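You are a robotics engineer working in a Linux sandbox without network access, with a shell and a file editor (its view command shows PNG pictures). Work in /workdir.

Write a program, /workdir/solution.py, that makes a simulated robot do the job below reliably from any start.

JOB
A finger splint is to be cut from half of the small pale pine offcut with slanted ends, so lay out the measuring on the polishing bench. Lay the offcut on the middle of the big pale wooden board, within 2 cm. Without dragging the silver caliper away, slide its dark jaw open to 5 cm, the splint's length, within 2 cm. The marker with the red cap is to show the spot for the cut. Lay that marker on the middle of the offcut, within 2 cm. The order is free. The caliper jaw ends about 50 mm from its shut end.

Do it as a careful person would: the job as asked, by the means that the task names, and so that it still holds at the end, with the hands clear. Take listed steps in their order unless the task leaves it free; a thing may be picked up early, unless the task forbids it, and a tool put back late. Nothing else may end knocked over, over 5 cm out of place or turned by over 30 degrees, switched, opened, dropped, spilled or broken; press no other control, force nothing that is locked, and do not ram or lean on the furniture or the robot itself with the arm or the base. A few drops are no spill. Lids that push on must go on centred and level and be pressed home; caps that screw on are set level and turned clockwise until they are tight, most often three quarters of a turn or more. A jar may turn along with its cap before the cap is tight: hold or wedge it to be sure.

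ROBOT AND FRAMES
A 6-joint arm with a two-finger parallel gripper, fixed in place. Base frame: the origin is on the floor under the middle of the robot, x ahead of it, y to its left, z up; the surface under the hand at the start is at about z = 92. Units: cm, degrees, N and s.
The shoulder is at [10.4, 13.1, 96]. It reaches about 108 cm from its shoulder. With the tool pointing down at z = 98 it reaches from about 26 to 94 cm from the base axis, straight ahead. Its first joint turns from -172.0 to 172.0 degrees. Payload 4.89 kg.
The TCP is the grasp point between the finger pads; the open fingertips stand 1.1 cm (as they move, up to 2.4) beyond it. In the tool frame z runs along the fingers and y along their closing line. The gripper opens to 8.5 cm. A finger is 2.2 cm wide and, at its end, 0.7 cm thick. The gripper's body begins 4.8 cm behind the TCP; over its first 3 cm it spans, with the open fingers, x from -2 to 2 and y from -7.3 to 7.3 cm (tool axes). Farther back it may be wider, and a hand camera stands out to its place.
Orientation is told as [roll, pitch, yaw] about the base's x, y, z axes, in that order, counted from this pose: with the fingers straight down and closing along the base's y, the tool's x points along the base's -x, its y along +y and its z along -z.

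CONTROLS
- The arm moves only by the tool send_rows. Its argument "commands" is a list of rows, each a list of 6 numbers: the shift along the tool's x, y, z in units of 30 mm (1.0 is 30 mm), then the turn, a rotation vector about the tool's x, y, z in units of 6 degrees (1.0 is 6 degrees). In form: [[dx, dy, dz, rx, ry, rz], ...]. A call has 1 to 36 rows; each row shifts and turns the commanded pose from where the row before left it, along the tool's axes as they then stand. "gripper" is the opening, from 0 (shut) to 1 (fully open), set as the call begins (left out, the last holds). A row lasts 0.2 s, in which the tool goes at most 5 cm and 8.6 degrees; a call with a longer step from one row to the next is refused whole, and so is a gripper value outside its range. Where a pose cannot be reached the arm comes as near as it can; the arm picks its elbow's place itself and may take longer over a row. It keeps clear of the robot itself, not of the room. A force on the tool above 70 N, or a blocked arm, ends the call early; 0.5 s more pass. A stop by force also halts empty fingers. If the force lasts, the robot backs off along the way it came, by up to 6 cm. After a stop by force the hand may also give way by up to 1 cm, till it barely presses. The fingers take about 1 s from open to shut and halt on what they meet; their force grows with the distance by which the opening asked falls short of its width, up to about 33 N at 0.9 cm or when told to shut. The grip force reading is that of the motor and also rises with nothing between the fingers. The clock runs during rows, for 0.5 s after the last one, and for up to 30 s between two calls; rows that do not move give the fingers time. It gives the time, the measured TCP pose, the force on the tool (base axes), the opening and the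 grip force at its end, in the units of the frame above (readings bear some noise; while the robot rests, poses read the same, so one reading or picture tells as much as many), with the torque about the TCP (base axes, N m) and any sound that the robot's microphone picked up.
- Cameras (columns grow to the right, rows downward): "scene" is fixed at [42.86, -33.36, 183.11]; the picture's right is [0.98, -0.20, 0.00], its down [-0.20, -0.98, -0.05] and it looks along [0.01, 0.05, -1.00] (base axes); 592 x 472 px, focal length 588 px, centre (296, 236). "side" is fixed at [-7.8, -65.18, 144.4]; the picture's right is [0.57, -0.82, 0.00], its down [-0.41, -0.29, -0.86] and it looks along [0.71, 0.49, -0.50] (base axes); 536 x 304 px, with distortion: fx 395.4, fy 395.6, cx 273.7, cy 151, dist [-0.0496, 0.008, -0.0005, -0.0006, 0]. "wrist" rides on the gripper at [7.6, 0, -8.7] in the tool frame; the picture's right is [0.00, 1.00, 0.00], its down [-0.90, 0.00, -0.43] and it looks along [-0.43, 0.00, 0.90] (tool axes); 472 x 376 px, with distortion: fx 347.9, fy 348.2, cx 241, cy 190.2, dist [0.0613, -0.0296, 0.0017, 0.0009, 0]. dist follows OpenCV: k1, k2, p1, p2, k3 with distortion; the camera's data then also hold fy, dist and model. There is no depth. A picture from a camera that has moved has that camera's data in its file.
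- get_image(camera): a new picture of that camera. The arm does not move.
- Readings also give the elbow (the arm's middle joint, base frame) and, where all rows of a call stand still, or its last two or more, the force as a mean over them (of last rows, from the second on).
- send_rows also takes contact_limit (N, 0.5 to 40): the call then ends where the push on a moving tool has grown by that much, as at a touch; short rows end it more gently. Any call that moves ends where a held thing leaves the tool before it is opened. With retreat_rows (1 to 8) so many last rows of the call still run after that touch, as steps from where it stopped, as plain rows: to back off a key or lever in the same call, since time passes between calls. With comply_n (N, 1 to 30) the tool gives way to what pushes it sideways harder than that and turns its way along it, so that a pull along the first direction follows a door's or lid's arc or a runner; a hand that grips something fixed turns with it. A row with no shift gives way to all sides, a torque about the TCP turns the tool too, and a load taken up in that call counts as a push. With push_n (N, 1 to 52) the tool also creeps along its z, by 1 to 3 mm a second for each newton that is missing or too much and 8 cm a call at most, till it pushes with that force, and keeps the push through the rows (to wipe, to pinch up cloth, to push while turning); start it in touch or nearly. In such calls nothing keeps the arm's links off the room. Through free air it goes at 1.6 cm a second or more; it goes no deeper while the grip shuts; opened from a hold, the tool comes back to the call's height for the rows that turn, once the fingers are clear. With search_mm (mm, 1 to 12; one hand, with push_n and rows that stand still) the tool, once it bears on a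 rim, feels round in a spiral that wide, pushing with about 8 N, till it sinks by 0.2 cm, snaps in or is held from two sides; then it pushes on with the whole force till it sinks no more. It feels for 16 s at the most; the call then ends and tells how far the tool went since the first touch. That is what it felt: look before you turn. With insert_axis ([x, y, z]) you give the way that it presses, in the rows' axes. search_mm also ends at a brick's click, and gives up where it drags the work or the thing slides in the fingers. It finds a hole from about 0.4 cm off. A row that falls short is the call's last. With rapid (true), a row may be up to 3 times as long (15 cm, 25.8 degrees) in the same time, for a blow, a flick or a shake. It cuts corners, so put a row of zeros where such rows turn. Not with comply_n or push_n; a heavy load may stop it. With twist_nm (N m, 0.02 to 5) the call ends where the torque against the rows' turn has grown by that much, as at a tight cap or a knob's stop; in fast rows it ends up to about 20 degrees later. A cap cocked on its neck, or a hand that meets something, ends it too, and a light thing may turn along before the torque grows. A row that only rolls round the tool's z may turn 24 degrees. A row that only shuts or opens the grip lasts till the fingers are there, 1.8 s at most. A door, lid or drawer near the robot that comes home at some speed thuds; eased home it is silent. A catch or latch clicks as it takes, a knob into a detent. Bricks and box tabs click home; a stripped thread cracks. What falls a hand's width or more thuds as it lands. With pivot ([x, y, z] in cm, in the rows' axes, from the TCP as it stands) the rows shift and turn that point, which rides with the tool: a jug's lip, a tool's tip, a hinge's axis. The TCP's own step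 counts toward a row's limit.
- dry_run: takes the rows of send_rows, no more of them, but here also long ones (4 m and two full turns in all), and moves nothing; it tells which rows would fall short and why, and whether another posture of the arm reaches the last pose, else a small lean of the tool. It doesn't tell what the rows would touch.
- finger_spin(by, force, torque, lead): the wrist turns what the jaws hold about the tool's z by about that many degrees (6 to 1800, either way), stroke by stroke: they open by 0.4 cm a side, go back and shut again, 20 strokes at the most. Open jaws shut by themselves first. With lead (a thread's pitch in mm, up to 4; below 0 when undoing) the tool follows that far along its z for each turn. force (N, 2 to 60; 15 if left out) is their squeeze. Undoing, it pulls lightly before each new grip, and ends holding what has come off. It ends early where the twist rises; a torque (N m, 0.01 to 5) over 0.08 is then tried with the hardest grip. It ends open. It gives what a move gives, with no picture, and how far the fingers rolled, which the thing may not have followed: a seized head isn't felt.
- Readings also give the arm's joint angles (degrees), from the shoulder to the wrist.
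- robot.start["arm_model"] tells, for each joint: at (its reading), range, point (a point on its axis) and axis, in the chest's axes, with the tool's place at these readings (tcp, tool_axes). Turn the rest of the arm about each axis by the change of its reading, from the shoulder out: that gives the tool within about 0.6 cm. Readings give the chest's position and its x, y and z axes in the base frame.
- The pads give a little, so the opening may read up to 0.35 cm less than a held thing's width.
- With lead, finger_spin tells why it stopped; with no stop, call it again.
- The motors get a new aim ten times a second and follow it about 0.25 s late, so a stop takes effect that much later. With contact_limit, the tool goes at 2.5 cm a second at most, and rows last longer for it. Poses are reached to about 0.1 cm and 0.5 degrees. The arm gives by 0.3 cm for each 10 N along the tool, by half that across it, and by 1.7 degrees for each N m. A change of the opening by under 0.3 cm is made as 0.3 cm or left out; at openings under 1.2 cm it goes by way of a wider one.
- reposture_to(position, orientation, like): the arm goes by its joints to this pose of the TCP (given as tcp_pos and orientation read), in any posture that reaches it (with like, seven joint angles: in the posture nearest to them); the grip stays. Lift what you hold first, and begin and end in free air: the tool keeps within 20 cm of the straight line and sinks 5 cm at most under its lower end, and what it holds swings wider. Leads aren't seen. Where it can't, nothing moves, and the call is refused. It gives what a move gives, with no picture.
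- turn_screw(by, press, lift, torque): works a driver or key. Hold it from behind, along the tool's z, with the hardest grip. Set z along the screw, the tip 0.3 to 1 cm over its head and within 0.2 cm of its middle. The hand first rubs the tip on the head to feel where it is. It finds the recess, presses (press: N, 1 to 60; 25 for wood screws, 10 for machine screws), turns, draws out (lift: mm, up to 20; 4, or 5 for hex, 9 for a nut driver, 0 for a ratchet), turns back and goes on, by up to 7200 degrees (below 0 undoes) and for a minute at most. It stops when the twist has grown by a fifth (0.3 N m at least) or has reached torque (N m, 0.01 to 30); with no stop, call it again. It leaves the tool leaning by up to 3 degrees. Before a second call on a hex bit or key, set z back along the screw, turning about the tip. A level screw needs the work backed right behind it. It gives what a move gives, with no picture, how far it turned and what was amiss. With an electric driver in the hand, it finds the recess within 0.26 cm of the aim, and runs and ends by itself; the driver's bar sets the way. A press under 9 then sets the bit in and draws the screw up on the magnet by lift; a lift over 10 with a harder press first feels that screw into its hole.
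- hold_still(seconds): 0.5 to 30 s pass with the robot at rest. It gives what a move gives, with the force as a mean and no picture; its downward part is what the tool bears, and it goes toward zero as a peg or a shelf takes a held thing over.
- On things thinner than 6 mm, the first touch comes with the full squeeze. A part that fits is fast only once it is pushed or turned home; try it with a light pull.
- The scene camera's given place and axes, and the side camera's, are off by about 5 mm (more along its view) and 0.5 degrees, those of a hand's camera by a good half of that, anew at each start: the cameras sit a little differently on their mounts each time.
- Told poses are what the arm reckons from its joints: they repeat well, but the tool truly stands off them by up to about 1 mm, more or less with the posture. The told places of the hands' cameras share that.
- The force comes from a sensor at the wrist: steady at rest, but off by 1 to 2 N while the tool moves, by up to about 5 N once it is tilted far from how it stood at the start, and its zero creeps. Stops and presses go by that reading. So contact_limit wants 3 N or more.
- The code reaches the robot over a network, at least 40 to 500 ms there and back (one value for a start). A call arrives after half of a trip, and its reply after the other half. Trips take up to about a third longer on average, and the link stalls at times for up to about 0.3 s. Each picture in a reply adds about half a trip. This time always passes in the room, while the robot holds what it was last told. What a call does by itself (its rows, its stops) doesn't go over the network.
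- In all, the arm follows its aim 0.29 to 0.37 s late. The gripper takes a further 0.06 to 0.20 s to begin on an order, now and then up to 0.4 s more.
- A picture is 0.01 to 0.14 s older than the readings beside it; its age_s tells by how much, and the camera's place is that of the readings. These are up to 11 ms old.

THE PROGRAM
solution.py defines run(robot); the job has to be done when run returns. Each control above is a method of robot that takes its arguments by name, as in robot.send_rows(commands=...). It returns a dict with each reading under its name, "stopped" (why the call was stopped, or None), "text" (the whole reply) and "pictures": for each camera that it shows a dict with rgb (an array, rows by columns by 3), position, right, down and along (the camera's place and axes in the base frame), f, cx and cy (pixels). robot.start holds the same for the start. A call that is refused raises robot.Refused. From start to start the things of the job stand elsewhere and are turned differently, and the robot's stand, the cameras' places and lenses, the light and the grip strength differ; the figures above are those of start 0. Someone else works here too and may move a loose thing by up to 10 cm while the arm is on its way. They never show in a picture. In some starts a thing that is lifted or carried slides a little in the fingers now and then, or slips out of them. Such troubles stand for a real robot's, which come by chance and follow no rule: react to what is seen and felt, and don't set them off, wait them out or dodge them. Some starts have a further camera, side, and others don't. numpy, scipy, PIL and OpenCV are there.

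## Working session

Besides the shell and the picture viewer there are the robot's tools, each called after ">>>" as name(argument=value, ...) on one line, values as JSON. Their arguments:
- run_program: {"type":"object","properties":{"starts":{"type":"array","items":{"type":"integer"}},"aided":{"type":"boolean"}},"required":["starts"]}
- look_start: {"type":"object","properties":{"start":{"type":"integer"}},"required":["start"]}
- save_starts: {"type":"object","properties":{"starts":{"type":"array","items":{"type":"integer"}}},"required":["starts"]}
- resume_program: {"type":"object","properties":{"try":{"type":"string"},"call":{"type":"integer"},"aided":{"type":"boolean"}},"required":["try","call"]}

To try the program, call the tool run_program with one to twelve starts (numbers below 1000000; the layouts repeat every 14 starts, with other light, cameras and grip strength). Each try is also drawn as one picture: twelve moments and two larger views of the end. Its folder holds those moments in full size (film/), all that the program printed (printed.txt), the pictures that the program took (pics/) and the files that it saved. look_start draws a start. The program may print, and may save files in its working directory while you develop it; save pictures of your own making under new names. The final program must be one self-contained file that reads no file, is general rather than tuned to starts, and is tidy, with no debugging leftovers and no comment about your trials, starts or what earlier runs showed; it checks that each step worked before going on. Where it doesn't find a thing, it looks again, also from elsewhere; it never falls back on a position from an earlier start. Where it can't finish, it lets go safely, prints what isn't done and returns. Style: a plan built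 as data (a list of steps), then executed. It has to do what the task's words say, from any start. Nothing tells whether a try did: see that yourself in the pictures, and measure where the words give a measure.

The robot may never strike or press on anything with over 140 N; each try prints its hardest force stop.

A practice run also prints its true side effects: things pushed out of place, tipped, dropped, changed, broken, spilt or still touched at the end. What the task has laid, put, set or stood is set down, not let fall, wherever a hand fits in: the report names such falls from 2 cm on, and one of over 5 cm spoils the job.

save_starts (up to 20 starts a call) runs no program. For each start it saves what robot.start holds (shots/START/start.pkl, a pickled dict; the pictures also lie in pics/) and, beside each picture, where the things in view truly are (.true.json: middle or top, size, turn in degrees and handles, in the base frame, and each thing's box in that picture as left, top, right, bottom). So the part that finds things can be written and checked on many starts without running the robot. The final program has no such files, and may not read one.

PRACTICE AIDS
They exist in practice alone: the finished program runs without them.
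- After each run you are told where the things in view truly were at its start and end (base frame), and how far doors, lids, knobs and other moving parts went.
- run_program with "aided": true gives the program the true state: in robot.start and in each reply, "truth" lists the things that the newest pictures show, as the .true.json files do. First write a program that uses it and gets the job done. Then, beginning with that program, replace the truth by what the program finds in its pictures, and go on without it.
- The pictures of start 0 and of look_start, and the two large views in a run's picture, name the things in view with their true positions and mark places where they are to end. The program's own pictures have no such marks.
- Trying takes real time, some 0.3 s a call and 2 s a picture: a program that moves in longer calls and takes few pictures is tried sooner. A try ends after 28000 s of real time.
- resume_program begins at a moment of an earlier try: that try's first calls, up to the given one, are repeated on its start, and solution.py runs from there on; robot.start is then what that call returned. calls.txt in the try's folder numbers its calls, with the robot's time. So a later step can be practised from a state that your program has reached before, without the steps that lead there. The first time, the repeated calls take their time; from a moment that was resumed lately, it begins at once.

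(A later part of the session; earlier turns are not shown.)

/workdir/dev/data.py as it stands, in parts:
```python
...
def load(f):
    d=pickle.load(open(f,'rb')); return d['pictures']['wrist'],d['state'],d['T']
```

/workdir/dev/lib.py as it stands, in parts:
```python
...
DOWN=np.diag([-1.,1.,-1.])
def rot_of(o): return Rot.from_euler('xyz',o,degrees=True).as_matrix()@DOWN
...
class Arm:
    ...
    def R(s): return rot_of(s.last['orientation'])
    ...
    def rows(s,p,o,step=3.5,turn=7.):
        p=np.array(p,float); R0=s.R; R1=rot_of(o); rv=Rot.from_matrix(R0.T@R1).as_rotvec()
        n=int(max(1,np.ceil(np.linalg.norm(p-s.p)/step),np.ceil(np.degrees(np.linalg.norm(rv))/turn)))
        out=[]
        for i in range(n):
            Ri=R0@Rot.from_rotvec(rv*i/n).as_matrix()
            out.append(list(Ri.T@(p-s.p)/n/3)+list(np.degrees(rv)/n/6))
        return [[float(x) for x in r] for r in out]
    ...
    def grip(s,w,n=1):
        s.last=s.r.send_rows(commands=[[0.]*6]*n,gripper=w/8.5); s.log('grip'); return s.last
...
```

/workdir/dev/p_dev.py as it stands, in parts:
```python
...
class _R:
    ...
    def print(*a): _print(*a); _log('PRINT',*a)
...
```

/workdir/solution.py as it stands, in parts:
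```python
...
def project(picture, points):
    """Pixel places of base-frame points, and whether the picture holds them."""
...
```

```bash
cd /workdir/runs; for r in 004 007 008 009 010 011 012; do echo "=== $r"; cut -c1-330 ${r}_start11/printed.txt | head -60; done
```

```text
=== 004
[119.3, -84.4, 0.0, 53.4, -31.0, 90.0, 119.3]
would fall short: row 5 (row 5: joint 1 at its end (1 is at the shoulder); short by 0.8 cm and 0.0 degrees; another posture of the arm reaches the last pose) {'stopped': None, 'would fall short': 'row 5 (row 5: joint 1 at its end (1 is at the shoulder); short by 0.8 cm and 0.0 degrees; another posture of the arm reaches the last
refused [20, -52, 115] it found no way there; nothing moved
refused [35, -35, 120] it found no way there; nothing moved
refused [40, -20, 120] it found no way there; nothing moved
refused [45, -10, 120] it found no way there; nothing moved
refused [45, 0, 125] it found no way there; nothing moved
refused [40, 10, 125] it found no way there; nothing moved
refused [30, -30, 135] it found no way there; nothing moved
refused [35, 0, 140] it found no way there; nothing moved
refused [30, 20, 135] it found no way there; nothing moved
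=== 007
ok t 1.5 [10.73, -35.88, 131.66] [-0.1, 0.0, 0.0] F [0.1, -0.3, 0.4] M [0.04, 0.01, 0.0] w 8.52 0.1 stop None []
[119.3, -60.0, 0.0, 50.0, -10.0, 90.0, 119.3] [119.3, -60.0, 0.0, 50.0, -10.0, 90.0, 119.3]
refused [119.3, -45.0, 0.0, 45.0, 0.0, 90.0, 119.3] [  4.13655043 -24.05633212 141.03833365] it found no way there; nothing moved
refused [119.3, -5.0, 0.0, 45.0, 40.0, 90.0, 119.3] [-21.06941125  20.90927211 144.15588228] it found no way there; nothing moved
refused [78.225, -5.0, 0.0, 45.0, 40.0, 90.0, 78.225] [ -0.65387961  33.55804212 144.15588215] it found no way there; nothing moved
refused [37.14999999999999, -5.0, 0.0, 45.0, 40.0, 90.0, 37.14999999999999] [ 23.04720061  29.6793682  144.15588205] it found no way there; nothing moved
refused [-3.9250000000000114, -5.0, 0.0, 45.0, 40.0, 90.0, -3.9250000000000114] [ 38.36579494  11.18272033 144.15588201] it found no way there; nothing moved
refused [-45.0, -5.0, 0.0, 45.0, 40.0, 90.0, -45.0] [ 37.76056414 -12.82600747 144.15588207] it found no way there; nothing moved
refused [-45.0, -5.0, 0.0, 80.0, 75.0, 90.0, -45.0] [ 46.71569297 -21.78949033 124.27607666] it found no way there; nothing moved
=== 008
grip t 1.9 [20.04, -52.33, 109.54] [-0.1, 0.0, 0.0] F [0.1, -0.1, -0.3] M [0.01, 0.01, 0.0] w 0.0 24.5 stop None []
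ok t 5.0 [13.22, -40.26, 127.62] [0.0, 0.2, 119.4] F [0.2, 0.1, 0.0] M [-0.02, 0.02, -0.01] w 0.0 25.6 stop None []
[119.3, -65.0, 0.0, 50.0, -15.0, 90.0, 0.0] [119.3, -65.0, 0.0, 50.2, -15.1, 90.0, -0.1]
ok t 6.2 [17.26, -32.45, 134.82] [0.1, 0.0, 132.0] F [-0.2, -0.4, 0.1] M [0.05, -0.04, 0.0] w 0.0 25.2 stop None []
[132.0, -55.0, 0.0, 45.0, -10.0, 90.0, 0.0] [132.1, -55.0, 0.0, 45.0, -10.0, 89.9, 0.1]
refused [132.0, -40.0, 0.0, 45.0, 5.0, 90.0, 0.0] [  5. -19. 143.] it found no way there; nothing moved
refused [132.0, -40.0, 0.0, 45.0, 5.0, 90.0, -45.0] [  5. -19. 143.] it found no way there; nothing moved
refused [132.0, -40.0, 0.0, 45.0, 5.0, 90.0, -90.0] [  5. -19. 143.] it found no way there; nothing moved
refused [132.0, -40.0, 0.0, 45.0, 5.0, 70.0, 0.0] [ -1. -25. 145.] it found no way there; nothing moved
ok t 7.8 [11.47, -13.76, 144.84] [-19.9, 0.0, 131.8] F [0.5, 0.0, -0.4] M [0.01, 0.03, 0.01] w 0.0 24.5 stop None []
[132.0, -40.0, 0.0, 45.0, 5.0, 110.0, 0.0] [132.1, -40.0, 0.0, 45.0, 5.0, 109.9, 0.3]
refused [132.0, -25.0, 0.0, 45.0, 20.0, 90.0, 0.0] [ -8.  -5. 147.] it found no way there; nothing moved
refused [132.0, -25.0, 0.0, 45.0, 20.0, 90.0, -45.0] [ -8.  -5. 147.] it found no way there; nothing moved
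refused [132.0, -25.0, 0.0, 45.0, 20.0, 90.0, -90.0] [ -8.  -5. 147.] it found no way there; nothing moved
refused [132.0, -25.0, 0.0, 45.0, 20.0, 70.0, 0.0] [-14. -10. 149.] it found no way there; nothing moved
refused [132.0, -25.0, 0.0, 45.0, 20.0, 110.0, 0.0] [ -1.   1. 149.] it found no way there; nothing moved
refused [132.0, -25.0, 0.0, 45.0, 20.0, 60.0, -45.0] [-17. -13. 150.] it found no way there; nothing moved
refused [132.0, -25.0, 0.0, 45.0, 20.0, 120.0, -45.0] [  1.   3. 150.] it found no way there; nothing moved
=== 009
grip t 1.9 [20.04, -52.33, 109.54] [-0.1, 0.0, 0.0] F [0.1, -0.1, -0.3] M [0.01, 0.01, 0.0] w 0.0 24.5 stop None []
OK (119, -38, 50, 90, 0) [119.0, -64.0, 0.0, 50.0, -14.0, 90.0, 0.0] [119.0, -64.3, 0.0, 50.1, -14.5, 90.0, 0.2] [12.73, -39.72, 128.25]
OK (132, -30, 50, 90, 0) [132.0, -57.0, 0.0, 50.0, -7.0, 90.0, 0.0] [132.0, -56.6, 0.0, 50.2, -6.7, 89.9, 0.3] [16.11, -31.27, 134.12]
OK (132, -22, 60, 90, 0) [132.0, -56.0, 0.0, 60.0, 4.0, 90.0, 0.0] [131.9, -55.4, 0.0, 60.0, 4.2, 90.0, 0.2] [10.72, -25.28, 134.94]
no (132, 20, 60, 90, 0) [-17.   6. 142.]
no (132, 20, 60, 110, 0) [-11.  11. 143.]
OK (132, -18, 60, 90, 0) [132.0, -52.0, 0.0, 60.0, 8.0, 90.0, 0.0] [132.1, -51.8, 0.0, 60.0, 7.8, 90.0, 0.4] [8.14, -22.33, 136.8]
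OK (132, -14, 60, 90, 0) [132.0, -48.0, 0.0, 60.0, 12.0, 90.0, 0.0] [131.9, -48.4, 0.0, 59.9, 11.2, 90.0, 0.2] [5.43, -19.44, 138.38]
no (132, -10, 60, 90, 0) [  3. -16. 140.]
no (132, -10, 60, 115, 0) [ 10. -10. 142.]
no (132, -6, 60, 90, 0) [  0. -13. 141.]
no (132, -6, 60, 115, 0) [  8.  -7. 143.]
no (132, 6, 60, 90, 0) [ -8.  -5. 142.]
no (132, 6, 60, 115, 0) [ -0.   2. 145.]
no (132, 10, 60, 90, 0) [-11.  -2. 143.]
no (132, 10, 60, 115, 0) [ -3.   5. 145.]
no (132, 14, 60, 90, 0) [-13.   1. 142.]
no (132, 14, 60, 115, 0) [ -6.   8. 145.]
no (132, 20, 60, 90, 0) [-17.   6. 142.]
no (132, 20, 60, 115, 0) [-10.  13. 144.]
OK (132, -22, 60, 90, 0) [132.0, -56.0, 0.0, 60.0, 4.0, 90.0, 0.0] [131.9, -55.6, 0.0, 59.9, 4.3, 90.0, 0.2] [10.81, -25.4, 134.89]
OK (132, -22, 80, 90, 0) [132.0, -69.0, 0.0, 80.0, 11.0, 90.0, 0.0] [132.0, -68.7, 0.0, 80.0, 10.9, 90.0, 0.3] [10.77, -25.37, 125.61]
no (132, 20, 80, 90, 0) [-17.   6. 134.]
no (132, 20, 80, 110, 0) [-11.  11. 135.]
OK (132, -18, 80, 90, 0) [132.0, -65.0, 0.0, 80.0, 15.0, 90.0, 0.0] [132.0, -64.6, 0.0, 80.2, 15.3, 90.0, 0.3] [8.09, -22.34, 127.75]
OK (132, -14, 80, 90, 0) [132.0, -61.0, 0.0, 80.0, 19.0, 90.0, 0.0] [132.0, -60.4, 0.0, 79.9, 19.2, 90.0, 0.3] [5.42, -19.4, 129.66]
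no (132, -10, 80, 90, 0) [  3. -16. 131.]
no (132, -10, 80, 115, 0) [ 10. -10. 133.]
no (132, -6, 80, 90, 0) [  0. -13. 132.]
no (132, -6, 80, 115, 0) [  8.  -7. 135.]
no (132, 6, 80, 90, 0) [ -8.  -5. 134.]
no (132, 6, 80, 115, 0) [ -0.   2. 137.]
no (132, 10, 80, 90, 0) [-11.  -2. 134.]
no (132, 10, 80, 115, 0) [ -3.   5. 137.]
no (132, 14, 80, 90, 0) [-13.   1. 134.]
no (132, 14, 80, 115, 0) [ -6.   8. 137.]
no (132, 20, 80, 90, 0) [-17.   6. 134.]
no (132, 20, 80, 115, 0) [-10.  13. 136.]
OK (132, -22, 80, 90, 0) [132.0, -69.0, 0.0, 80.0, 11.0, 90.0, 0.0] [132.0, -68.8, 0.0, 79.9, 11.1, 90.0, 0.3] [10.83, -25.38, 125.59]
OK (132, -22, 100, 90, 0) [132.0, -85.0, 0.0, 100.0, 15.0, 90.0, 0.0] [132.0, -84.6, 0.0, 100.1, 15.1, 90.0, 0.3] [10.76, -25.3, 113.49]
no (132, 20, 100, 90, 0) [-17.   6. 123.]
no (132, 20, 100, 110, 0) [-11.  11. 125.]
OK (132, -18, 100, 90, 0) [132.0, -79.0, 0.0, 100.0, 21.0, 90.0, 0.0] [132.0, -79.3, 0.0, 100.1, 20.5, 90.0, 0.3] [8.08, -22.32, 116.26]
OK (132, -14, 100, 90, 0) [132.0, -74.0, 0.0, 100.0, 26.0, 90.0, 0.0] [132.0, -74.3, 0.0, 100.1, 25.4, 90.0, 0.3] [5.4, -19.35, 118.54]
no (132, -10, 100, 90, 0) [  3. -16. 120.]
no (132, -10, 100, 115, 0) [ 10. -10. 123.]
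no (132, -6, 100, 90, 0) [  0. -13. 122.]
no (132, -6, 100, 115, 0) [  8.  -7. 124.]
no (132, 6, 100, 90, 0) [ -8.  -5. 124.]
no (132, 6, 100, 115, 0) [ -0.   2. 126.]
no (132, 10, 100, 90, 0) [-11.  -2. 124.]
no (132, 10, 100, 115, 0) [ -3.   5. 127.]
no (132, 14, 100, 90, 0) [-13.   1. 124.]
no (132, 14, 100, 115, 0) [ -6.   8. 126.]
no (132, 20, 100, 90, 0) [-17.   6. 123.]
no (132, 20, 100, 115, 0) [-10.  13. 126.]
OK (132, -22, 100, 90, 0) [132.0, -85.0, 0.0, 100.0, 15.0, 90.0, 0.0] [132.0, -84.8, 0.0, 100.0, 15.2, 90.0, 0.3] [10.8, -25.34, 113.51]
no (132, -22, 45, 90, 0) [ 11. -25. 140.]
no (132, -22, 30, 90, 0) [ 11. -25. 144.]
no (132, -22, 15, 90, 0) [ 11. -25. 146.]
=== 010
grip t 1.9 [20.04, -52.33, 109.54] [-0.1, 0.0, 0.0] F [0.1, -0.1, -0.3] M [0.01, 0.01, 0.0] w 0.0 24.5 stop None []
OK (119, -38, 50, 90, 0) [119.0, -64.0, 0.0, 50.0, -14.0, 90.0, 0.0] [119.0, -64.3, 0.0, 50.1, -14.5, 90.0, 0.2] [12.73, -39.72, 128.25]
OK (132, -30, 70, 90, 0) [132.0, -70.0, 0.0, 70.0, -0.0, 90.0, 0.0] [132.1, -70.0, 0.0, 70.2, -0.2, 89.9, 0.3] [16.16, -31.29, 125.48]
OK (165, -22, 70, 90, 0) [165.0, -62.0, 0.0, 70.0, 8.0, 90.0, 0.0] [165.4, -61.8, 0.0, 70.1, 8.1, 89.7, 0.5] [23.78, -18.6, 130.63]
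OK (165, -14, 70, 90, 0) [165.0, -54.0, 0.0, 70.0, 16.0, 90.0, 0.0] [165.2, -54.2, 0.0, 70.0, 15.5, 89.8, 0.4] [16.02, -16.6, 134.28]
OK (165, -10, 70, 90, 0) [165.0, -51.0, 0.0, 70.0, 19.0, 90.0, 0.0] [165.4, -50.5, 0.0, 70.0, 19.2, 89.8, 0.6] [12.18, -15.57, 135.73]
OK (165, -6, 70, 90, 0) [165.0, -47.0, 0.0, 70.0, 23.0, 90.0, 0.0] [166.0, -47.0, 0.0, 70.0, 22.8, 89.8, 1.2] [8.39, -14.48, 136.83]
no (165, -3, 70, 90, 0) [  5. -14. 137.]
no (165, 3, 70, 90, 0) [ -0. -12. 138.]
no (165, 6, 70, 90, 0) [ -3. -11. 139.]
no (165, 10, 70, 90, 0) [ -7. -10. 139.]
OK (165, -22, 70, 90, 0) [165.0, -62.0, 0.0, 70.0, 8.0, 90.0, 0.0] [165.2, -62.0, 0.0, 70.2, 8.1, 89.8, 0.4] [23.78, -18.66, 130.53]
no (132, -18, 70, 90, 0) [  8. -22. 133.]
time_s: 12.3
tcp_pos: [23.78, -18.66, 130.53]
orientation: [0.2, 0.0, 164.8]
ft_force: [0.7, 0.3, 0.3]
moment: [-0.06, 0.11, 0.01]
width: 0.0
grasp_force: 25.1
joint angles: [165.2, -62.0, 0.0, 70.2, 8.1, 89.8, 0.4]
elbow: [42.09, -10.31, 115.9]
chest position: [0.02, -0.01, 95.99]
chest axes: [[1.0, 0.0, 0.0], [0.0, 1.0, 0.0], [0.0, 0.0, 1.0]]
-12 would fall short: row 4, 5, 6, 7 (row 4: the arm would meet the robot's body; short by 1.9 cm and 3.0 degrees; no clear posture reaches the last pose from here; it does with the tool turned by [-10.0, 11.0, 0.0] degrees about the base axes)
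-6 would fall short: row 7, 8, 9 (row 7: the arm would meet the robot's body; short by 1.5 cm and 2.0 degrees; no clear posture reaches the last pose from here; it does with the tool turned by [2.0, 30.0, 0.0] degrees about the base axes)
0 would fall short: row 6, 8, 9, 10, 11 (row 6: joint 1 at its end (1 is at the shoulder); short by 1.9 cm and 2.0 degrees; no clear posture reaches the last pose from here)
6 would fall short: row 4, 5, 6, 7, 9, 10, 11, 12 (row 4: joint 1 at its end (1 is at the shoulder); short by 3.0 cm and 3.0 degrees; no clear posture reaches the last pose from here; it does with the tool turned by [-2.0, -30.0, 0.0] degrees about the base axes)
12 would fall short: row 3, 4, 5, 6, 7, 8, 9, 10, 11, 12, 13, 14 (row 3: joint 1 at its end (1 is at the shoulder); short by 1.9 cm and 1.0 degrees; no clear posture reaches the last pose from here; it does with the tool turned by [10.0, -11.0, 0.0] degrees about the base axes)
20 would fall short: row 3, 4, 5, 6, 7, 8, 9, 10, 11, 12, 13, 14, 15, 16, 17 (row 3: joint 1 at its end (1 is at the shoulder); short by 2.9 cm and 2.0 degrees; another posture of the arm reaches the last pose)
go t 14.7 [14.38, -18.36, 132.73] [-0.1, 0.2, 149.5] F [0.6, 0.7, 0.0] M [-0.09, 0.09, 0.0] w 0.0 25.4 stop None []
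-12 [  4.1 -17.9 135. ] [156.0, -56.9, 0.0, 72.5, 15.4, 90.1, 6.5]
go t 15.7 [12.18, -17.55, 133.39] [-0.1, 0.2, 146.7] F [0.7, 0.1, -0.3] M [0.0, 0.1, 0.01] w 0.0 24.8 stop None []
-6 [ 1.000e-01 -1.340e+01  1.368e+02] [155.4, -55.1, 0.0, 72.9, 17.6, 90.1, 8.7]
go t 17.2 [6.89, -14.2, 134.78] [0.0, -0.1, 142.7] F [0.8, 0.0, 0.6] M [0.0, 0.1, 0.01] w 0.0 24.8 stop None []
6 [ -8.   -4.5 138.6] [163.3, -49.2, 0.0, 75.3, 26.2, 90.1, 20.6]
go t 18.1 [6.9, -14.21, 134.78] [0.0, -0.1, 142.7] F [1.2, 0.0, 0.0] M [0.0, 0.17, 0.0] w 0.0 25.3 stop None []
12 [-12.   -0.  138.7] [163.3, -49.2, 0.0, 75.3, 26.1, 90.1, 20.6]
go t 18.9 [6.9, -14.21, 134.78] [0.0, -0.1, 142.7] F [1.0, 0.2, 0.1] M [-0.03, 0.14, 0.0] w 0.0 25.1 stop None []
20 [-17.3   5.9 138. ] [163.3, -49.2, 0.0, 75.3, 26.1, 90.1, 20.6]
=== 011
grip t 1.8 [20.04, -52.33, 109.54] [-0.1, 0.0, 0.0] F [0.0, 0.2, -0.1] M [-0.02, 0.0, 0.0] w 0.0 24.5 stop None []
OK (119, -65, 50, 0, 90) [119.0, -65.1, 0.0, 50.2, -15.0, 90.0, 0.2] [13.01, -40.29, 127.61]
OK (145, -60, 45, 0, 90) [145.0, -60.0, 0.0, 44.8, -14.9, 89.8, -0.1] [28.62, -32.24, 130.92]
OK (145, -50, 30, 30, 90) [145.0, -49.9, 0.0, 29.9, 9.9, 90.0, 0.0] [18.93, -25.45, 144.21]
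OK (145, -45, 25, 60, 90) [145.0, -44.6, 0.0, 24.4, 39.5, 90.0, 0.0] [12.61, -21.01, 159.44]
OK (145, -45, 25, 90, 90) [144.9, -44.7, 0.0, 24.3, 69.4, 89.9, 0.2] [14.06, -22.08, 172.86]
OK (145, -35, 20, 90, 90) [145.0, -34.5, 0.0, 18.9, 74.1, 90.0, 0.2] [6.84, -16.9, 178.67]
OK (145, -30, 15, 90, 90) [145.0, -29.6, 0.0, 14.1, 74.4, 90.0, 0.2] [4.28, -15.15, 180.65]
OK (145, -24, 15, 90, 90) [144.9, -23.6, 0.0, 14.2, 80.3, 90.0, 0.2] [-2.31, -10.56, 183.5]
OK (145, -18, 15, 90, 90) [144.9, -17.5, 0.0, 13.9, 86.1, 89.9, 0.2] [-9.09, -5.85, 185.53]
OK (145, -12, 15, 90, 90) [145.2, -11.7, 0.0, 14.2, 92.3, 90.2, 0.2] [-15.83, -1.03, 186.7]
no (145, -2, 15, 90, 90) [-27.   7. 187.]
no (120, -2, 15, 90, 90) [-21.  21. 187.]
OK (145, -30, 15, 90, 90) [144.9, -29.9, 0.0, 14.7, 74.9, 89.9, 0.2] [4.26, -15.2, 180.7]
OK (145, -30, 15, 90, 140) [145.3, -30.1, 0.0, 15.0, 74.9, 139.9, 0.1] [21.98, -4.86, 180.61]
OK (145, -24, 15, 90, 140) [145.0, -23.9, 0.0, 14.7, 80.6, 140.0, 0.3] [15.44, -0.32, 183.5]
OK (145, -18, 15, 90, 140) [145.0, -18.1, 0.0, 15.0, 86.8, 140.0, 0.3] [8.69, 4.41, 185.5]
OK (145, -12, 15, 90, 140) [145.2, -12.0, 0.0, 15.0, 92.9, 140.2, 0.2] [1.76, 9.27, 186.7]
no (145, -2, 15, 90, 140) [-10.  17. 187.]
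no (120, -2, 15, 90, 140) [ -1.  22. 187.]
OK (145, -30, 15, 90, 140) [144.9, -30.0, 0.0, 15.2, 75.1, 139.9, 0.1] [21.84, -4.87, 180.66]
OK (145, -30, 15, 135, 90) [144.8, -29.6, 0.0, 14.2, 119.2, 90.0, 0.1] [15.67, -23.16, 194.87]
OK (145, -24, 15, 135, 90) [144.9, -23.8, 0.0, 14.3, 125.4, 89.9, 0.0] [9.33, -18.79, 197.72]
OK (145, -18, 15, 135, 90) [144.8, -17.9, 0.0, 14.7, 131.6, 89.8, 0.1] [2.51, -14.0, 199.75]
OK (145, -12, 15, 135, 90) [144.9, -11.9, 0.0, 14.5, 137.6, 89.9, 0.0] [-4.31, -9.19, 200.91]
no (145, -2, 15, 135, 90) [-16.  -1. 201.]
no (120, -2, 15, 135, 90) [-14.   8. 201.]
OK (145, -30, 15, 135, 90) [144.9, -29.8, 0.0, 14.5, 119.6, 89.9, 0.0] [15.77, -23.28, 194.86]
OK (145, -30, 15, 180, 90) [144.8, -30.2, 0.0, 15.4, 165.0, 90.1, 0.2] [32.15, -34.75, 194.84]
OK (145, -24, 15, 180, 90) [144.9, -24.0, 0.0, 14.9, 170.8, 90.1, 0.1] [25.69, -30.15, 197.75]
OK (145, -18, 15, 180, 90) [144.7, -18.3, 0.0, 15.5, 177.2, 90.1, 0.4] [18.92, -25.47, 199.7]
OK (145, -12, 15, 180, 90) [144.6, -12.3, 0.0, 15.3, 183.0, 90.1, 0.5] [12.07, -20.7, 200.87]
no (145, -2, 15, 180, 90) [  1. -13. 201.]
no (120, -2, 15, 180, 90) [ -4.  -9. 201.]
OK (145, -30, 15, 180, 90) [145.0, -30.2, 0.0, 15.4, 165.2, 90.0, 0.0] [32.23, -34.7, 194.82]
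OK (145, -30, 15, 180, 140) [145.1, -30.4, 0.0, 16.0, 166.0, 139.6, -0.5] [42.84, -19.56, 186.21]
OK (145, -24, 15, 180, 140) [145.1, -24.3, 0.0, 15.7, 172.1, 139.8, -0.6] [36.42, -15.03, 189.04]
OK (145, -18, 15, 180, 140) [145.1, -18.0, 0.0, 15.1, 177.7, 139.8, -0.6] [29.68, -10.31, 191.08]
OK (145, -12, 15, 180, 140) [145.3, -12.0, 0.0, 15.2, 184.0, 139.7, -0.9] [22.78, -5.46, 192.21]
no (145, -2, 15, 180, 140) [ 11.   3. 192.]
no (120, -2, 15, 180, 140) [ 12.   0. 192.]
OK (145, -30, 15, 180, 140) [145.0, -30.3, 0.0, 15.7, 165.2, 139.9, 0.1] [42.81, -19.49, 186.22]
OK (145, -30, 15, 135, 140) [145.0, -30.1, 0.0, 15.3, 120.5, 140.0, 0.0] [31.46, -11.55, 188.74]
OK (145, -24, 15, 135, 140) [144.9, -24.5, 0.0, 15.8, 126.6, 140.0, 0.2] [25.01, -7.09, 191.54]
OK (145, -18, 15, 135, 140) [145.0, -18.1, 0.0, 15.0, 132.1, 140.0, -0.1] [18.26, -2.29, 193.63]
OK (145, -12, 15, 135, 140) [145.0, -11.9, 0.0, 15.0, 138.2, 140.0, -0.2] [11.24, 2.62, 194.82]
no (145, -2, 15, 135, 140) [ -0.  11. 195.]
no (120, -2, 15, 135, 140) [  5.  12. 195.]
OK (145, -30, 15, 135, 140) [145.1, -30.3, 0.0, 15.7, 120.4, 139.9, -0.2] [31.45, -11.57, 188.71]
OK (165, -30, 15, 90, 90) [164.9, -30.6, 0.0, 16.3, 76.0, 90.1, 0.1] [9.48, -14.78, 180.68]
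OK (165, -24, 15, 90, 90) [164.9, -23.9, 0.0, 14.6, 80.6, 90.0, 0.1] [1.8, -12.73, 183.5]
OK (165, -18, 15, 90, 90) [164.8, -17.8, 0.0, 14.4, 86.5, 89.8, 0.1] [-6.15, -10.65, 185.56]
OK (165, -12, 15, 90, 90) [165.1, -11.9, 0.0, 14.8, 92.8, 90.1, 0.1] [-14.29, -8.41, 186.68]
OK (165, -2, 15, 90, 90) [165.2, -2.0, 0.0, 14.9, 102.9, 90.3, 0.1] [-27.84, -4.81, 186.67]
no (120, -2, 15, 90, 90) [-21.  21. 187.]
OK (165, -30, 15, 90, 90) [165.0, -30.4, 0.0, 16.1, 75.6, 90.0, 0.1] [9.25, -14.72, 180.6]
OK (165, -30, 15, 90, 140) [165.0, -30.3, 0.0, 15.6, 75.4, 139.9, 0.0] [22.59, 0.85, 180.62]
OK (165, -24, 15, 90, 140) [165.1, -23.8, 0.0, 14.5, 80.6, 140.0, 0.2] [14.94, 2.96, 183.53]
OK (165, -18, 15, 90, 140) [165.0, -18.1, 0.0, 15.0, 86.8, 139.9, 0.1] [7.06, 5.03, 185.52]
OK (165, -12, 15, 90, 140) [165.4, -12.0, 0.0, 14.9, 92.8, 140.3, 0.1] [-0.98, 7.22, 186.69]
=== 012
grip t 1.8 [20.04, -52.33, 109.54] [-0.1, 0.0, 0.0] F [0.0, 0.2, -0.1] M [-0.02, 0.0, 0.0] w 0.0 24.5 stop None []
OK (119, -65, 50, 0, 90) [119.0, -65.1, 0.0, 50.2, -15.0, 90.0, 0.2] [13.01, -40.29, 127.61]
OK (145, -60, 45, 0, 90) [145.0, -60.0, 0.0, 44.8, -14.9, 89.8, -0.1] [28.62, -32.24, 130.92]
OK (145, -50, 30, 30, 90) [145.0, -49.9, 0.0, 29.9, 9.9, 90.0, 0.0] [18.93, -25.45, 144.21]
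OK (145, -45, 25, 60, 90) [145.0, -44.6, 0.0, 24.4, 39.5, 90.0, 0.0] [12.61, -21.01, 159.44]
OK (145, -45, 25, 90, 90) [144.9, -44.7, 0.0, 24.3, 69.4, 89.9, 0.2] [14.06, -22.08, 172.86]
OK (145, -35, 20, 90, 90) [145.0, -34.5, 0.0, 18.9, 74.1, 90.0, 0.2] [6.84, -16.9, 178.67]
OK (145, -24, 15, 90, 90) [145.0, -23.7, 0.0, 14.3, 80.4, 90.0, 0.2] [-2.27, -10.56, 183.51]
OK (145, -14, 15, 90, 90) [144.9, -13.7, 0.0, 14.1, 90.2, 89.9, 0.2] [-13.61, -2.65, 186.38]
OK (145, -14, 35, 90, 90) [144.5, -14.0, 0.0, 34.6, 110.5, 89.5, 0.2] [-24.57, 5.06, 183.84]
OK (150, -14, 35, 90, 90) [150.5, -13.7, 0.0, 34.6, 110.8, 90.6, 0.2] [-24.94, 2.43, 183.86]
OK (150, np.float64(-12.0), 35, 90, 90) [150.1, -12.0, 0.0, 34.9, 112.8, 90.1, 0.2] [-27.18, 3.7, 183.66]
OK (150, np.float64(-10.0), 35, 90, 90) [150.2, -9.8, 0.0, 34.6, 114.7, 90.3, 0.1] [-29.56, 5.05, 183.44]
OK (150, np.float64(-8.0), 35, 90, 90) [150.3, -7.9, 0.0, 34.8, 116.8, 90.3, 0.1] [-31.87, 6.37, 183.03]
OK (150, np.float64(-6.0), 35, 90, 90) [149.9, -6.1, 0.0, 35.0, 118.8, 89.9, 0.1] [-34.21, 7.78, 182.52]
no (150, np.float64(-4.0), 35, 90, 90) [-37.   9. 182.]
would fall short: row 1, 2, 3, 4, 5, 6, 7, 8, 9, 10, 11, 12, 13 (row 1: the arm would meet the robot's body; short by 1.5 cm and 0.0 degrees; another posture of the arm reaches the last pose)
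no (150, -17, 35, 90, 90) [-21.   0. 184.]
no (145, -14, 35, 90, 90) [-25.   5. 184.]
no (140, -14, 35, 90, 90) [-24.   8. 184.]
no (135, -17.0, 35, 90, 90) [-20.   7. 184.]
no (130, -20.0, 35, 90, 90) [-17.   7. 184.]
no (125, -23.0, 35, 90, 90) [-14.   5. 183.]
no (120, -26.0, 35, 90, 90) [-11.   3. 183.]
no (115, -29.0, 35, 90, 90) [ -9.   1. 182.]
```

```bash
cd /workdir; ls runs/012_start11 runs/012_start11/film; cat dev/build.sh; sed -n 1,80p dev/lib.py
```

```text
runs/012_start11:
calls.txt
film
film.png
pics
printed.txt
solution.py

runs/012_start11/film:
00_0s.png
01_0s.png
02_5s.png
03_5s.png
04_5s.png
05_11s.png
06_11s.png
07_16s.png
08_16s.png
09_16s.png
10_21s.png
11_21s.png
#!/bin/bash
cd /workdir/dev
cat p_head.py p_vision.py p_motion.py > ../solution.py
[ "$1" = dev ] && cat p_dev.py >> ../solution.py
python3 -c "import ast;ast.parse(open('/workdir/solution.py').read())"; wc -l ../solution.py
import numpy as np, pickle
from scipy.spatial.transform import Rotation as Rot
DOWN=np.diag([-1.,1.,-1.])
def rot_of(o): return Rot.from_euler('xyz',o,degrees=True).as_matrix()@DOWN
def tip(w): return 1.1+np.sqrt(5.715**2-(3.76-(8.5-w)/2)**2)-4.39
class Arm:
    def __init__(s,robot):
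        s.r=robot; s.last=robot.start; s.n=0
    @property
    def p(s): return np.array(s.last['tcp_pos'],float)
    @property
    def R(s): return rot_of(s.last['orientation'])
    def log(s,tag):
        l=s.last; print(tag,'t',l['time_s'],l['tcp_pos'],l['orientation'],'F',l['ft_force'],'M',l['moment'],'w',l['width'],l['grasp_force'],'stop',l['stopped'],list(l.get('pictures',{})))
    def rows(s,p,o,step=3.5,turn=7.):
        p=np.array(p,float); R0=s.R; R1=rot_of(o); rv=Rot.from_matrix(R0.T@R1).as_rotvec()
        n=int(max(1,np.ceil(np.linalg.norm(p-s.p)/step),np.ceil(np.degrees(np.linalg.norm(rv))/turn)))
        out=[]
        for i in range(n):
            Ri=R0@Rot.from_rotvec(rv*i/n).as_matrix()
            out.append(list(Ri.T@(p-s.p)/n/3)+list(np.degrees(rv)/n/6))
        return [[float(x) for x in r] for r in out]
    def go(s,p,o,step=3.5,w=None,tag='go',**kw):
        if w is not None: kw['gripper']=w/8.5
        s.last=s.r.send_rows(commands=s.rows(p,o,step),**kw); s.log(tag); return s.last
    def grip(s,w,n=1):
        s.last=s.r.send_rows(commands=[[0.]*6]*n,gripper=w/8.5); s.log('grip'); return s.last
    def pic(s,cam,tag):
        r=s.r.get_image(camera=cam); s.n+=1
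        pickle.dump(dict(r,state={k:v for k,v in s.last.items() if k!='pictures'}),open(f'v{s.n:02d}_{tag}_{cam}.pkl','wb')); return r
```

View /workdir/runs/012_start11/film.png

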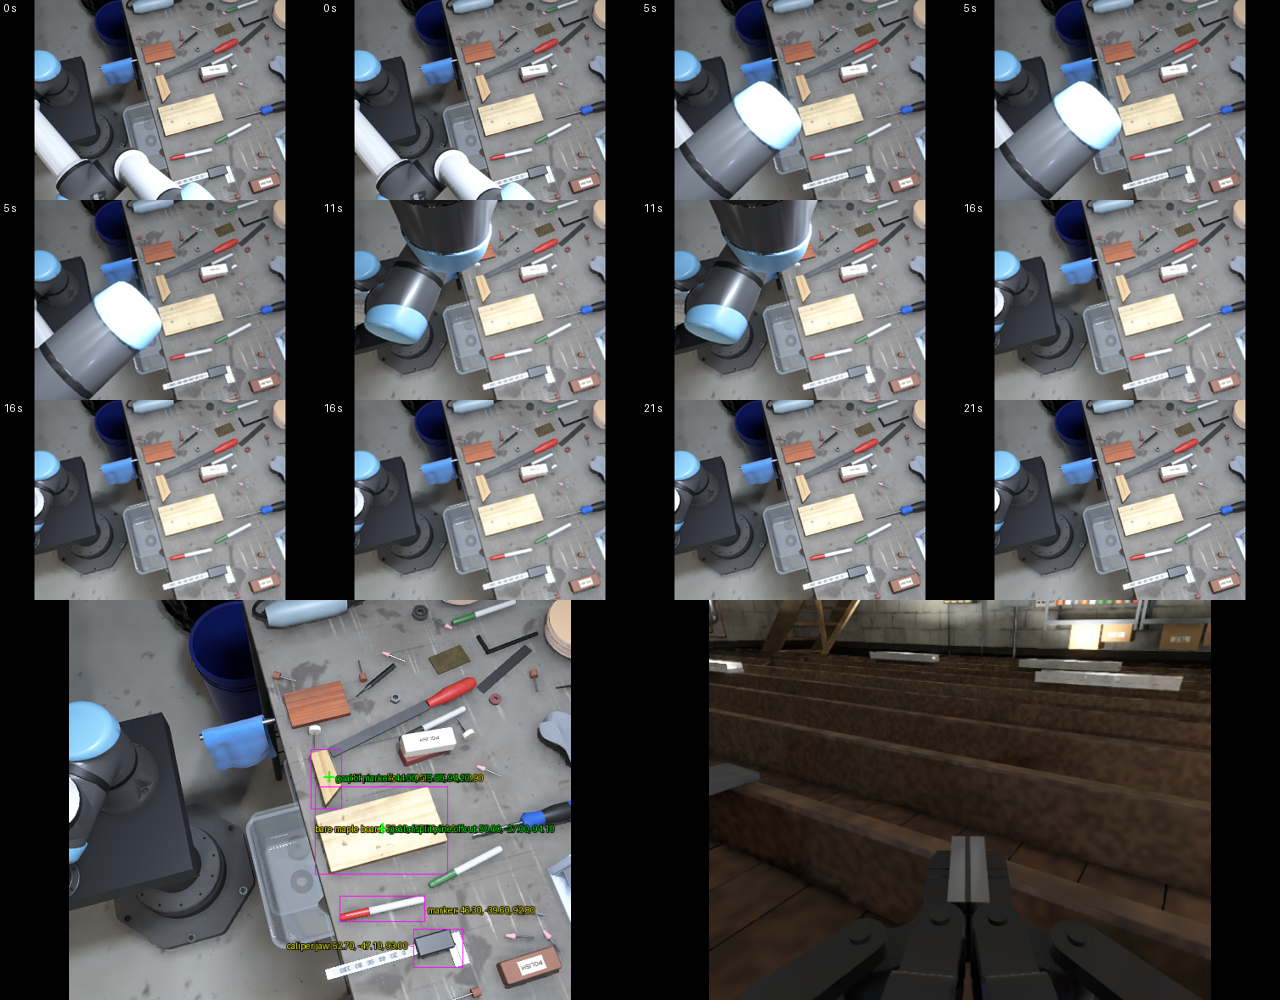

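```bash
cd /workdir; ls shots/11 shots/11/pics shots/5107/pics shots/0/pics; python3 - <<'E'
import pickle,glob,numpy as np
from PIL import Image
ims=[]
for p in sorted(glob.glob('shots/*/start.pkl')):
    s=int(p.split('/')[1])
    d=pickle.load(open(p,'rb'))
    if s%14==11 or s in(0,):
        print(s,d['joint angles'],d['tcp_pos'],list(d['pictures']), d['pictures'].get('side',{}).get('position'))
E
```

```text
shots/0/pics:
000_scene.json
000_scene.png
000_scene.true.json
000_side.json
000_side.png
000_side.true.json
000_wrist.json
000_wrist.png
000_wrist.true.json

shots/11:
pics
start.pkl

shots/11/pics:
000_scene.json
000_scene.png
000_scene.true.json
000_side.json
000_side.png
000_side.true.json
000_wrist.json
000_wrist.png
000_wrist.true.json

shots/5107/pics:
000_scene.json
000_scene.png
000_scene.true.json
000_side.json
000_side.png
000_side.true.json
000_wrist.json
000_wrist.png
000_wrist.true.json
0 [-18.7, 3.8, 0.0, 89.5, 93.3, 90.0, -18.7] [59.54, -3.93, 111.92] ['scene', 'wrist', 'side'] [ -7.8  -65.18 144.4 ]
11 [119.3, -84.4, 0.0, 53.4, -31.0, 90.0, 119.3] [20.02, -52.34, 109.52] ['scene', 'wrist', 'side'] [ 91.46   2.34 157.6 ]
25 [-105.2, -11.9, 0.0, 103.5, 91.5, 90.0, -105.3] [8.34, -42.45, 112.27] ['scene', 'wrist', 'side'] [ 41.83  74.86 161.53]
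3007 [-20.8, 3.2, 0.0, 79.8, 83.1, 90.0, -20.7] [58.74, -5.66, 118.93] ['scene', 'wrist', 'side'] [ 93.11 -45.02 159.66]
3021 [-42.9, 11.3, 0.0, 80.8, 92.1, 90.0, -42.9] [57.22, -29.36, 112.09] ['scene', 'wrist', 'side'] [ -6.42 -68.19 147.14]
3035 [-36.5, -0.5, 0.0, 83.3, 83.0, 90.0, -36.4] [53.07, -18.12, 119.22] ['scene', 'wrist', 'side'] [ 30.08 -86.75 149.49]
3049 [-32.1, -1.0, 0.0, 88.9, 88.0, 90.0, -32.0] [54.17, -14.42, 115.76] ['scene', 'wrist', 'side'] [ -5.28 -50.12 161.94]
3063 [-71.3, 2.1, 0.0, 88.7, 90.8, 90.0, -71.2] [35.0, -43.75, 113.76] ['scene', 'wrist', 'side'] [ 63.33  31.02 155.37]
3077 [-49.0, -12.1, 0.0, 103.9, 91.9, 90.2, -48.9] [42.49, -21.68, 112.15] ['scene', 'wrist', 'side'] [106.72 -16.48 146.09]
39 [-40.7, -0.5, 0.0, 90.9, 90.3, 90.0, -40.6] [51.73, -21.63, 113.99] ['scene', 'wrist', 'side'] [-16.37 -57.03 196.79]
5107 [122.0, -84.6, 0.0, 54.1, -30.6, 90.1, 122.0] [22.31, -51.42, 109.52] ['scene', 'wrist', 'side'] [ 72.3  -71.29 162.75]
53 [-63.6, 1.4, 0.0, 83.1, 84.4, 90.0, -63.1] [40.29, -38.81, 118.04] ['scene', 'wrist', 'side'] [ 10.2  -82.61 145.  ]
67 [-68.8, 34.3, 0.0, 51.9, 86.2, 90.0, -68.8] [44.9, -63.31, 109.5] ['scene', 'wrist', 'side'] [101.17 -57.38 158.81]
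```

```bash
cd /workdir; python3 - <<'E'
import pickle,glob,numpy as np,cv2,sys
sys.path.insert(0,'.')
import solution as S
from PIL import Image
ims=[]
for s in (11,5107,3007,3077):
    d=pickle.load(open(f'shots/{s}/start.pkl','rb'))
    pic=d['pictures']['side']
    im=cv2.resize(pic['rgb'],None,fx=1.5,fy=1.5)
    for x in (6,-10,-20):
        pts=np.array([[x,0,z] for z in range(80,170,10)],float)
        u,v,_=S.project(pic,pts)
        for a,b in zip(u,v): cv2.circle(im,(int(a*1.5),int(b*1.5)),2,{6:(255,0,0),-10:(0,255,0),-20:(255,255,0)}[x],-1)
    ims.append(cv2.resize(im,(804,456)))
Image.fromarray(np.vstack([np.hstack(ims[:2]),np.hstack(ims[2:])])).save('pics/pole.png')
E
```

```text
(no output)
```

View /workdir/pics/pole.png

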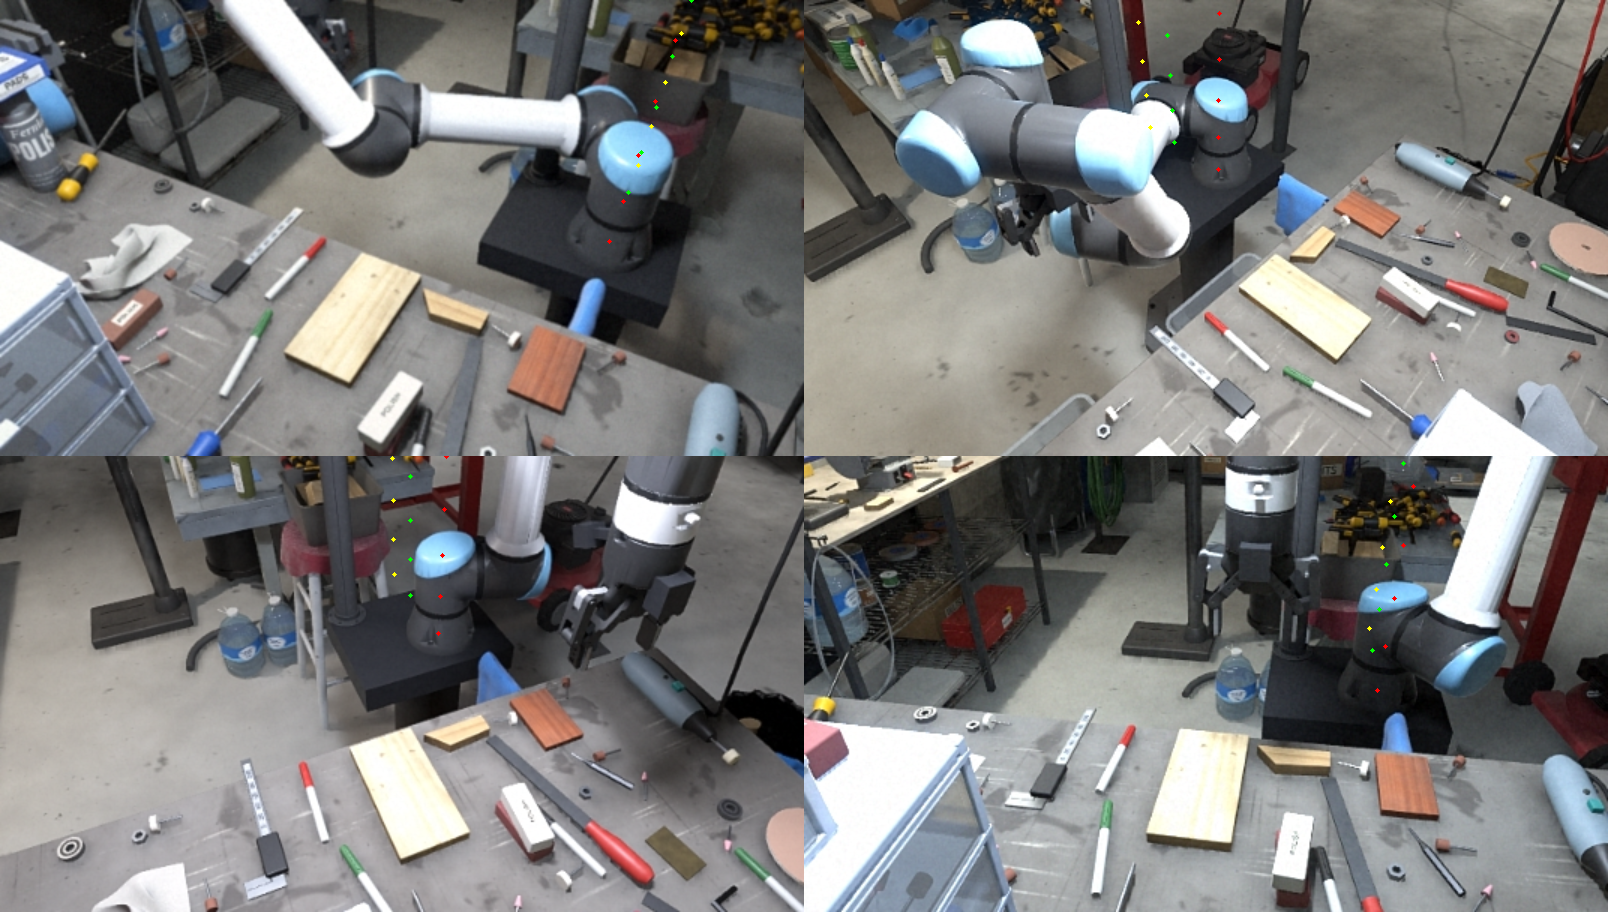

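```bash
cd /workdir/dev; cat > e4.py <<'E'
def fk(start,q):
    m=start['arm_model']; p=np.array(m['tcp']); R=np.array(m['tool_axes']).T
    for j in reversed(range(7)):
        T=Rot.from_rotvec(np.array(m['axis'][j])*np.radians(q[j]-m['at'][j])).as_matrix()
        c=np.array(m['point'][j]); p=c+T@(p-c); R=T@R
    C=np.array(start['chest axes']).T
    return np.array(start['chest position'])+C@p, Rot.from_matrix(C@R@DOWN).as_euler('xyz',degrees=True)

def run(robot):
    import re
    a=Arm(robot)
    a.grip(0)
    def Q(b,s,e,t,w=90): return [float(v) for v in (b,s,0,e,s+e+t,w,0)]
    def tr(*k):
        q=Q(*k); p,o=fk(robot.start,q)
        try:
            r=robot.reposture_to(position=p.tolist(),orientation=o.tolist(),like=q); a.last=r; print('OK',k,r['joint angles']); return True
        except robot.Refused as err: print('no',k,p.round()); return False
    def dry(qs):
        p0,R0=a.p,a.R; rows=[]
        for q in qs:
            p,o=fk(robot.start,q); R=rot_of(o)
            rows.append([float(v) for v in (*(R0.T@(p-p0)/3),*(Rot.from_matrix(R0.T@R).as_rotvec(degrees=True)/6))])
            p0,R0=p,R
        t=robot.dry_run(commands=rows)['text']
        m=re.search(r'\(row (\d+): ([^;]*)',t)
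        return (np.round(qs[int(m.group(1))-1][:2],1).tolist(),m.group(2)) if m else t[:60]
    for k in [(119,-65,50,0),(145,-60,45,0),(145,-50,30,30),(145,-45,25,60),(145,-45,25,90),(145,-35,20,90),(145,-24,15,90),(145,-18,15,90),(145,-18,35,90),(145,-18,55,90),(145,-22,75,90),(145,-30,95,90)]: tr(*k)
    for b in range(168,104,-6):
        qs=[Q(x,-30,95,90) for x in np.linspace(145,b,9)[1:]]+[Q(b,s,65-s,90) for s in np.arange(-28,24,2.)]
        print('J1',b,dry(qs))
    for s in (-45,-40,-35,-30,-25,-20,-15,-10):
        qs=[Q(145,x,65-x,90) for x in np.linspace(-30,s,7)[1:]]+[Q(b,s,65-s,90) for b in np.arange(142,60,-3.)]
        print('J2',s,dry(qs))
    a.pic('side','mast')
E
cat lib.py e4.py > ../solution.py
cd /workdir; python3 - <<'E'
import pickle,numpy as np
for s,(u,v) in ((11,(540,178)),(3007,(347,161)),(3077,(491,199))):
    p=pickle.load(open(f'shots/{s}/start.pkl','rb'))['pictures']['side']
    k=p['rgb'].shape[1]/804; k2=p['rgb'].shape[0]/456
    d=np.array(p['along'])+np.array(p['right'])*(u*k-p['cx'])/p['f']+np.array(p['down'])*(v*k2-p['cy'])/p['f']
    e=np.array(p['position']); print(s,e+d*(79.7-e[2])/d[2])
E
```

```text
11 [ -6.49643097 -17.88884509  79.7       ]
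3007 [ -8.64216645 -16.91679562  79.7       ]
3077 [ -5.8619275  -17.02765532  79.7       ]
```

>>> run_program(starts=[11], aided=true)

```text
start 11: the program ran to its end; ended at 22 s after 33 calls; force stops 0; side effects: none; picture: runs/034_start11/film.png
truly, at the start (base frame, cm): split pine offcut middle [44.0, -15.8, 92.9], turned -90.0 degrees; bare maple board middle [50.0, -27.0, 92.9], turned 180.0 degrees; caliper jaw middle [52.7, -47.1, 93.0], slid to -0.0 (shut 0.0, open 13.0); marker middle [46.3, -39.6, 92.8], turned 177.0 degrees; felt bob middle [41.9, -59.0, 93.1], turned -94.0 degrees; hex nut middle [42.6, -62.9, 92.4], turned 59.0 degrees; slide caliper middle [46.0, -48.7, 92.2], turned 180.0 degrees; ball bearing middle [41.1, -71.5, 92.5], turned 7.0 degrees; sanding drum middle [54.6, -55.5, 92.7], turned 2.0 degrees; rag middle [57.7, -63.2, 93.3], its own corners [[64.5, -67.4, 93.4], [57.6, -67.2, 92.1], [54.7, -69.7, 92.1], [48.6, -57.9, 92.1]], 47% lying open
truly, at the end (base frame, cm): split pine offcut middle [44.0, -15.8, 92.9], turned -90.0 degrees; bare maple board middle [50.0, -27.0, 92.9], turned 180.0 degrees; caliper jaw middle [52.7, -47.1, 93.0], slid to -0.0 (shut 0.0, open 13.0); marker middle [46.3, -39.6, 92.8], turned 177.0 degrees
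truly, parts that move: caliper jaw slides from 0 (shut) to 130 (open) mm: -0 at the start, -0 to -0 on the way, -0 at the end
grip t 1.9 [20.04, -52.33, 109.54] [-0.1, 0.0, 0.0] F [0.1, -0.1, -0.3] M [0.01, 0.01, 0.0] w 0.0 24.5 stop None []
OK (119, -65, 50, 0) [119.0, -65.0, 0.0, 50.2, -15.1, 90.0, 0.1]
OK (145, -60, 45, 0) [144.8, -60.1, 0.0, 45.0, -14.9, 90.0, -0.2]
OK (145, -50, 30, 30) [145.0, -50.0, 0.0, 29.9, 10.0, 90.0, 0.0]
OK (145, -45, 25, 60) [145.0, -44.9, 0.0, 24.9, 39.8, 90.1, -0.1]
OK (145, -45, 25, 90) [145.0, -44.9, 0.0, 24.9, 69.8, 90.0, 0.1]
OK (145, -35, 20, 90) [144.9, -34.8, 0.0, 19.6, 74.7, 89.9, 0.0]
OK (145, -24, 15, 90) [145.1, -24.2, 0.0, 15.3, 81.0, 90.1, 0.0]
OK (145, -18, 15, 90) [145.0, -18.2, 0.0, 15.2, 87.1, 90.0, 0.0]
OK (145, -18, 35, 90) [145.3, -18.1, 0.0, 35.3, 107.2, 90.3, 0.0]
OK (145, -18, 55, 90) [144.9, -18.2, 0.0, 55.3, 127.2, 89.9, 0.0]
OK (145, -22, 75, 90) [144.8, -22.2, 0.0, 75.3, 143.3, 89.8, 0.0]
OK (145, -30, 95, 90) [144.9, -30.1, 0.0, 95.2, 155.4, 89.9, 0.0]
J1 168 ([153.6, -30.0], "the arm would meet the robot's body")
J1 162 ([155.6, -30.0], "the arm would meet the robot's body")
J1 156 ([154.6, -30.0], "the arm would meet the robot's body")
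J1 150 ([150.0, -4.0], "the arm would meet the robot's body")
J1 144 ([144.0, -16.0], "the arm would meet the robot's body")
J1 138 ([142.4, -30.0], "the arm would meet the robot's body")
J1 132 ([141.8, -30.0], "the arm would meet the robot's body")
J1 126 ([142.6, -30.0], "the arm would meet the robot's body")
J1 120 ([141.9, -30.0], "the arm would meet the robot's body")
J1 114 ([141.1, -30.0], "the arm would meet the robot's body")
J1 108 ([140.4, -30.0], "the arm would meet the robot's body")
J2 -45 ([145.0, -35.0], "the arm would meet the robot's body")
J2 -40 ([145.0, -33.3], "the arm would meet the robot's body")
J2 -35 ([145.0, -33.3], "the arm would meet the robot's body")
J2 -30 ([142.0, -30.0], "the arm would meet the robot's body")
J2 -25 ([142.0, -25.0], "the arm would meet the robot's body")
J2 -20 ([142.0, -20.0], "the arm would meet the robot's body")
J2 -15 ([142.0, -15.0], "the arm would meet the robot's body")
J2 -10 ([145.0, -10.0], "the arm would meet the robot's body")
```

```bash
cd /workdir/dev; python3 - <<'E'
import re
s=open('p_vision.py').read()
open('p_vision.py','w').write(s.rstrip('\n')+'\n')
E
./build.sh; cd ..; diff solution.py dev/final_v3.py; grep -n -B4 -A2 "^# -* arm" solution.py
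```

```text
892 ../solution.py
438a439,440
> 
> 
435-        best = np.argmax(score * (in_view > 0.8))
436-        return openings[best] if in_view[best] > 0.8 and score[best] > 0.35 else None
437-
438-
439:# --------------------------------------------------------------------- arm
440-
441-class Trouble(Exception):
```

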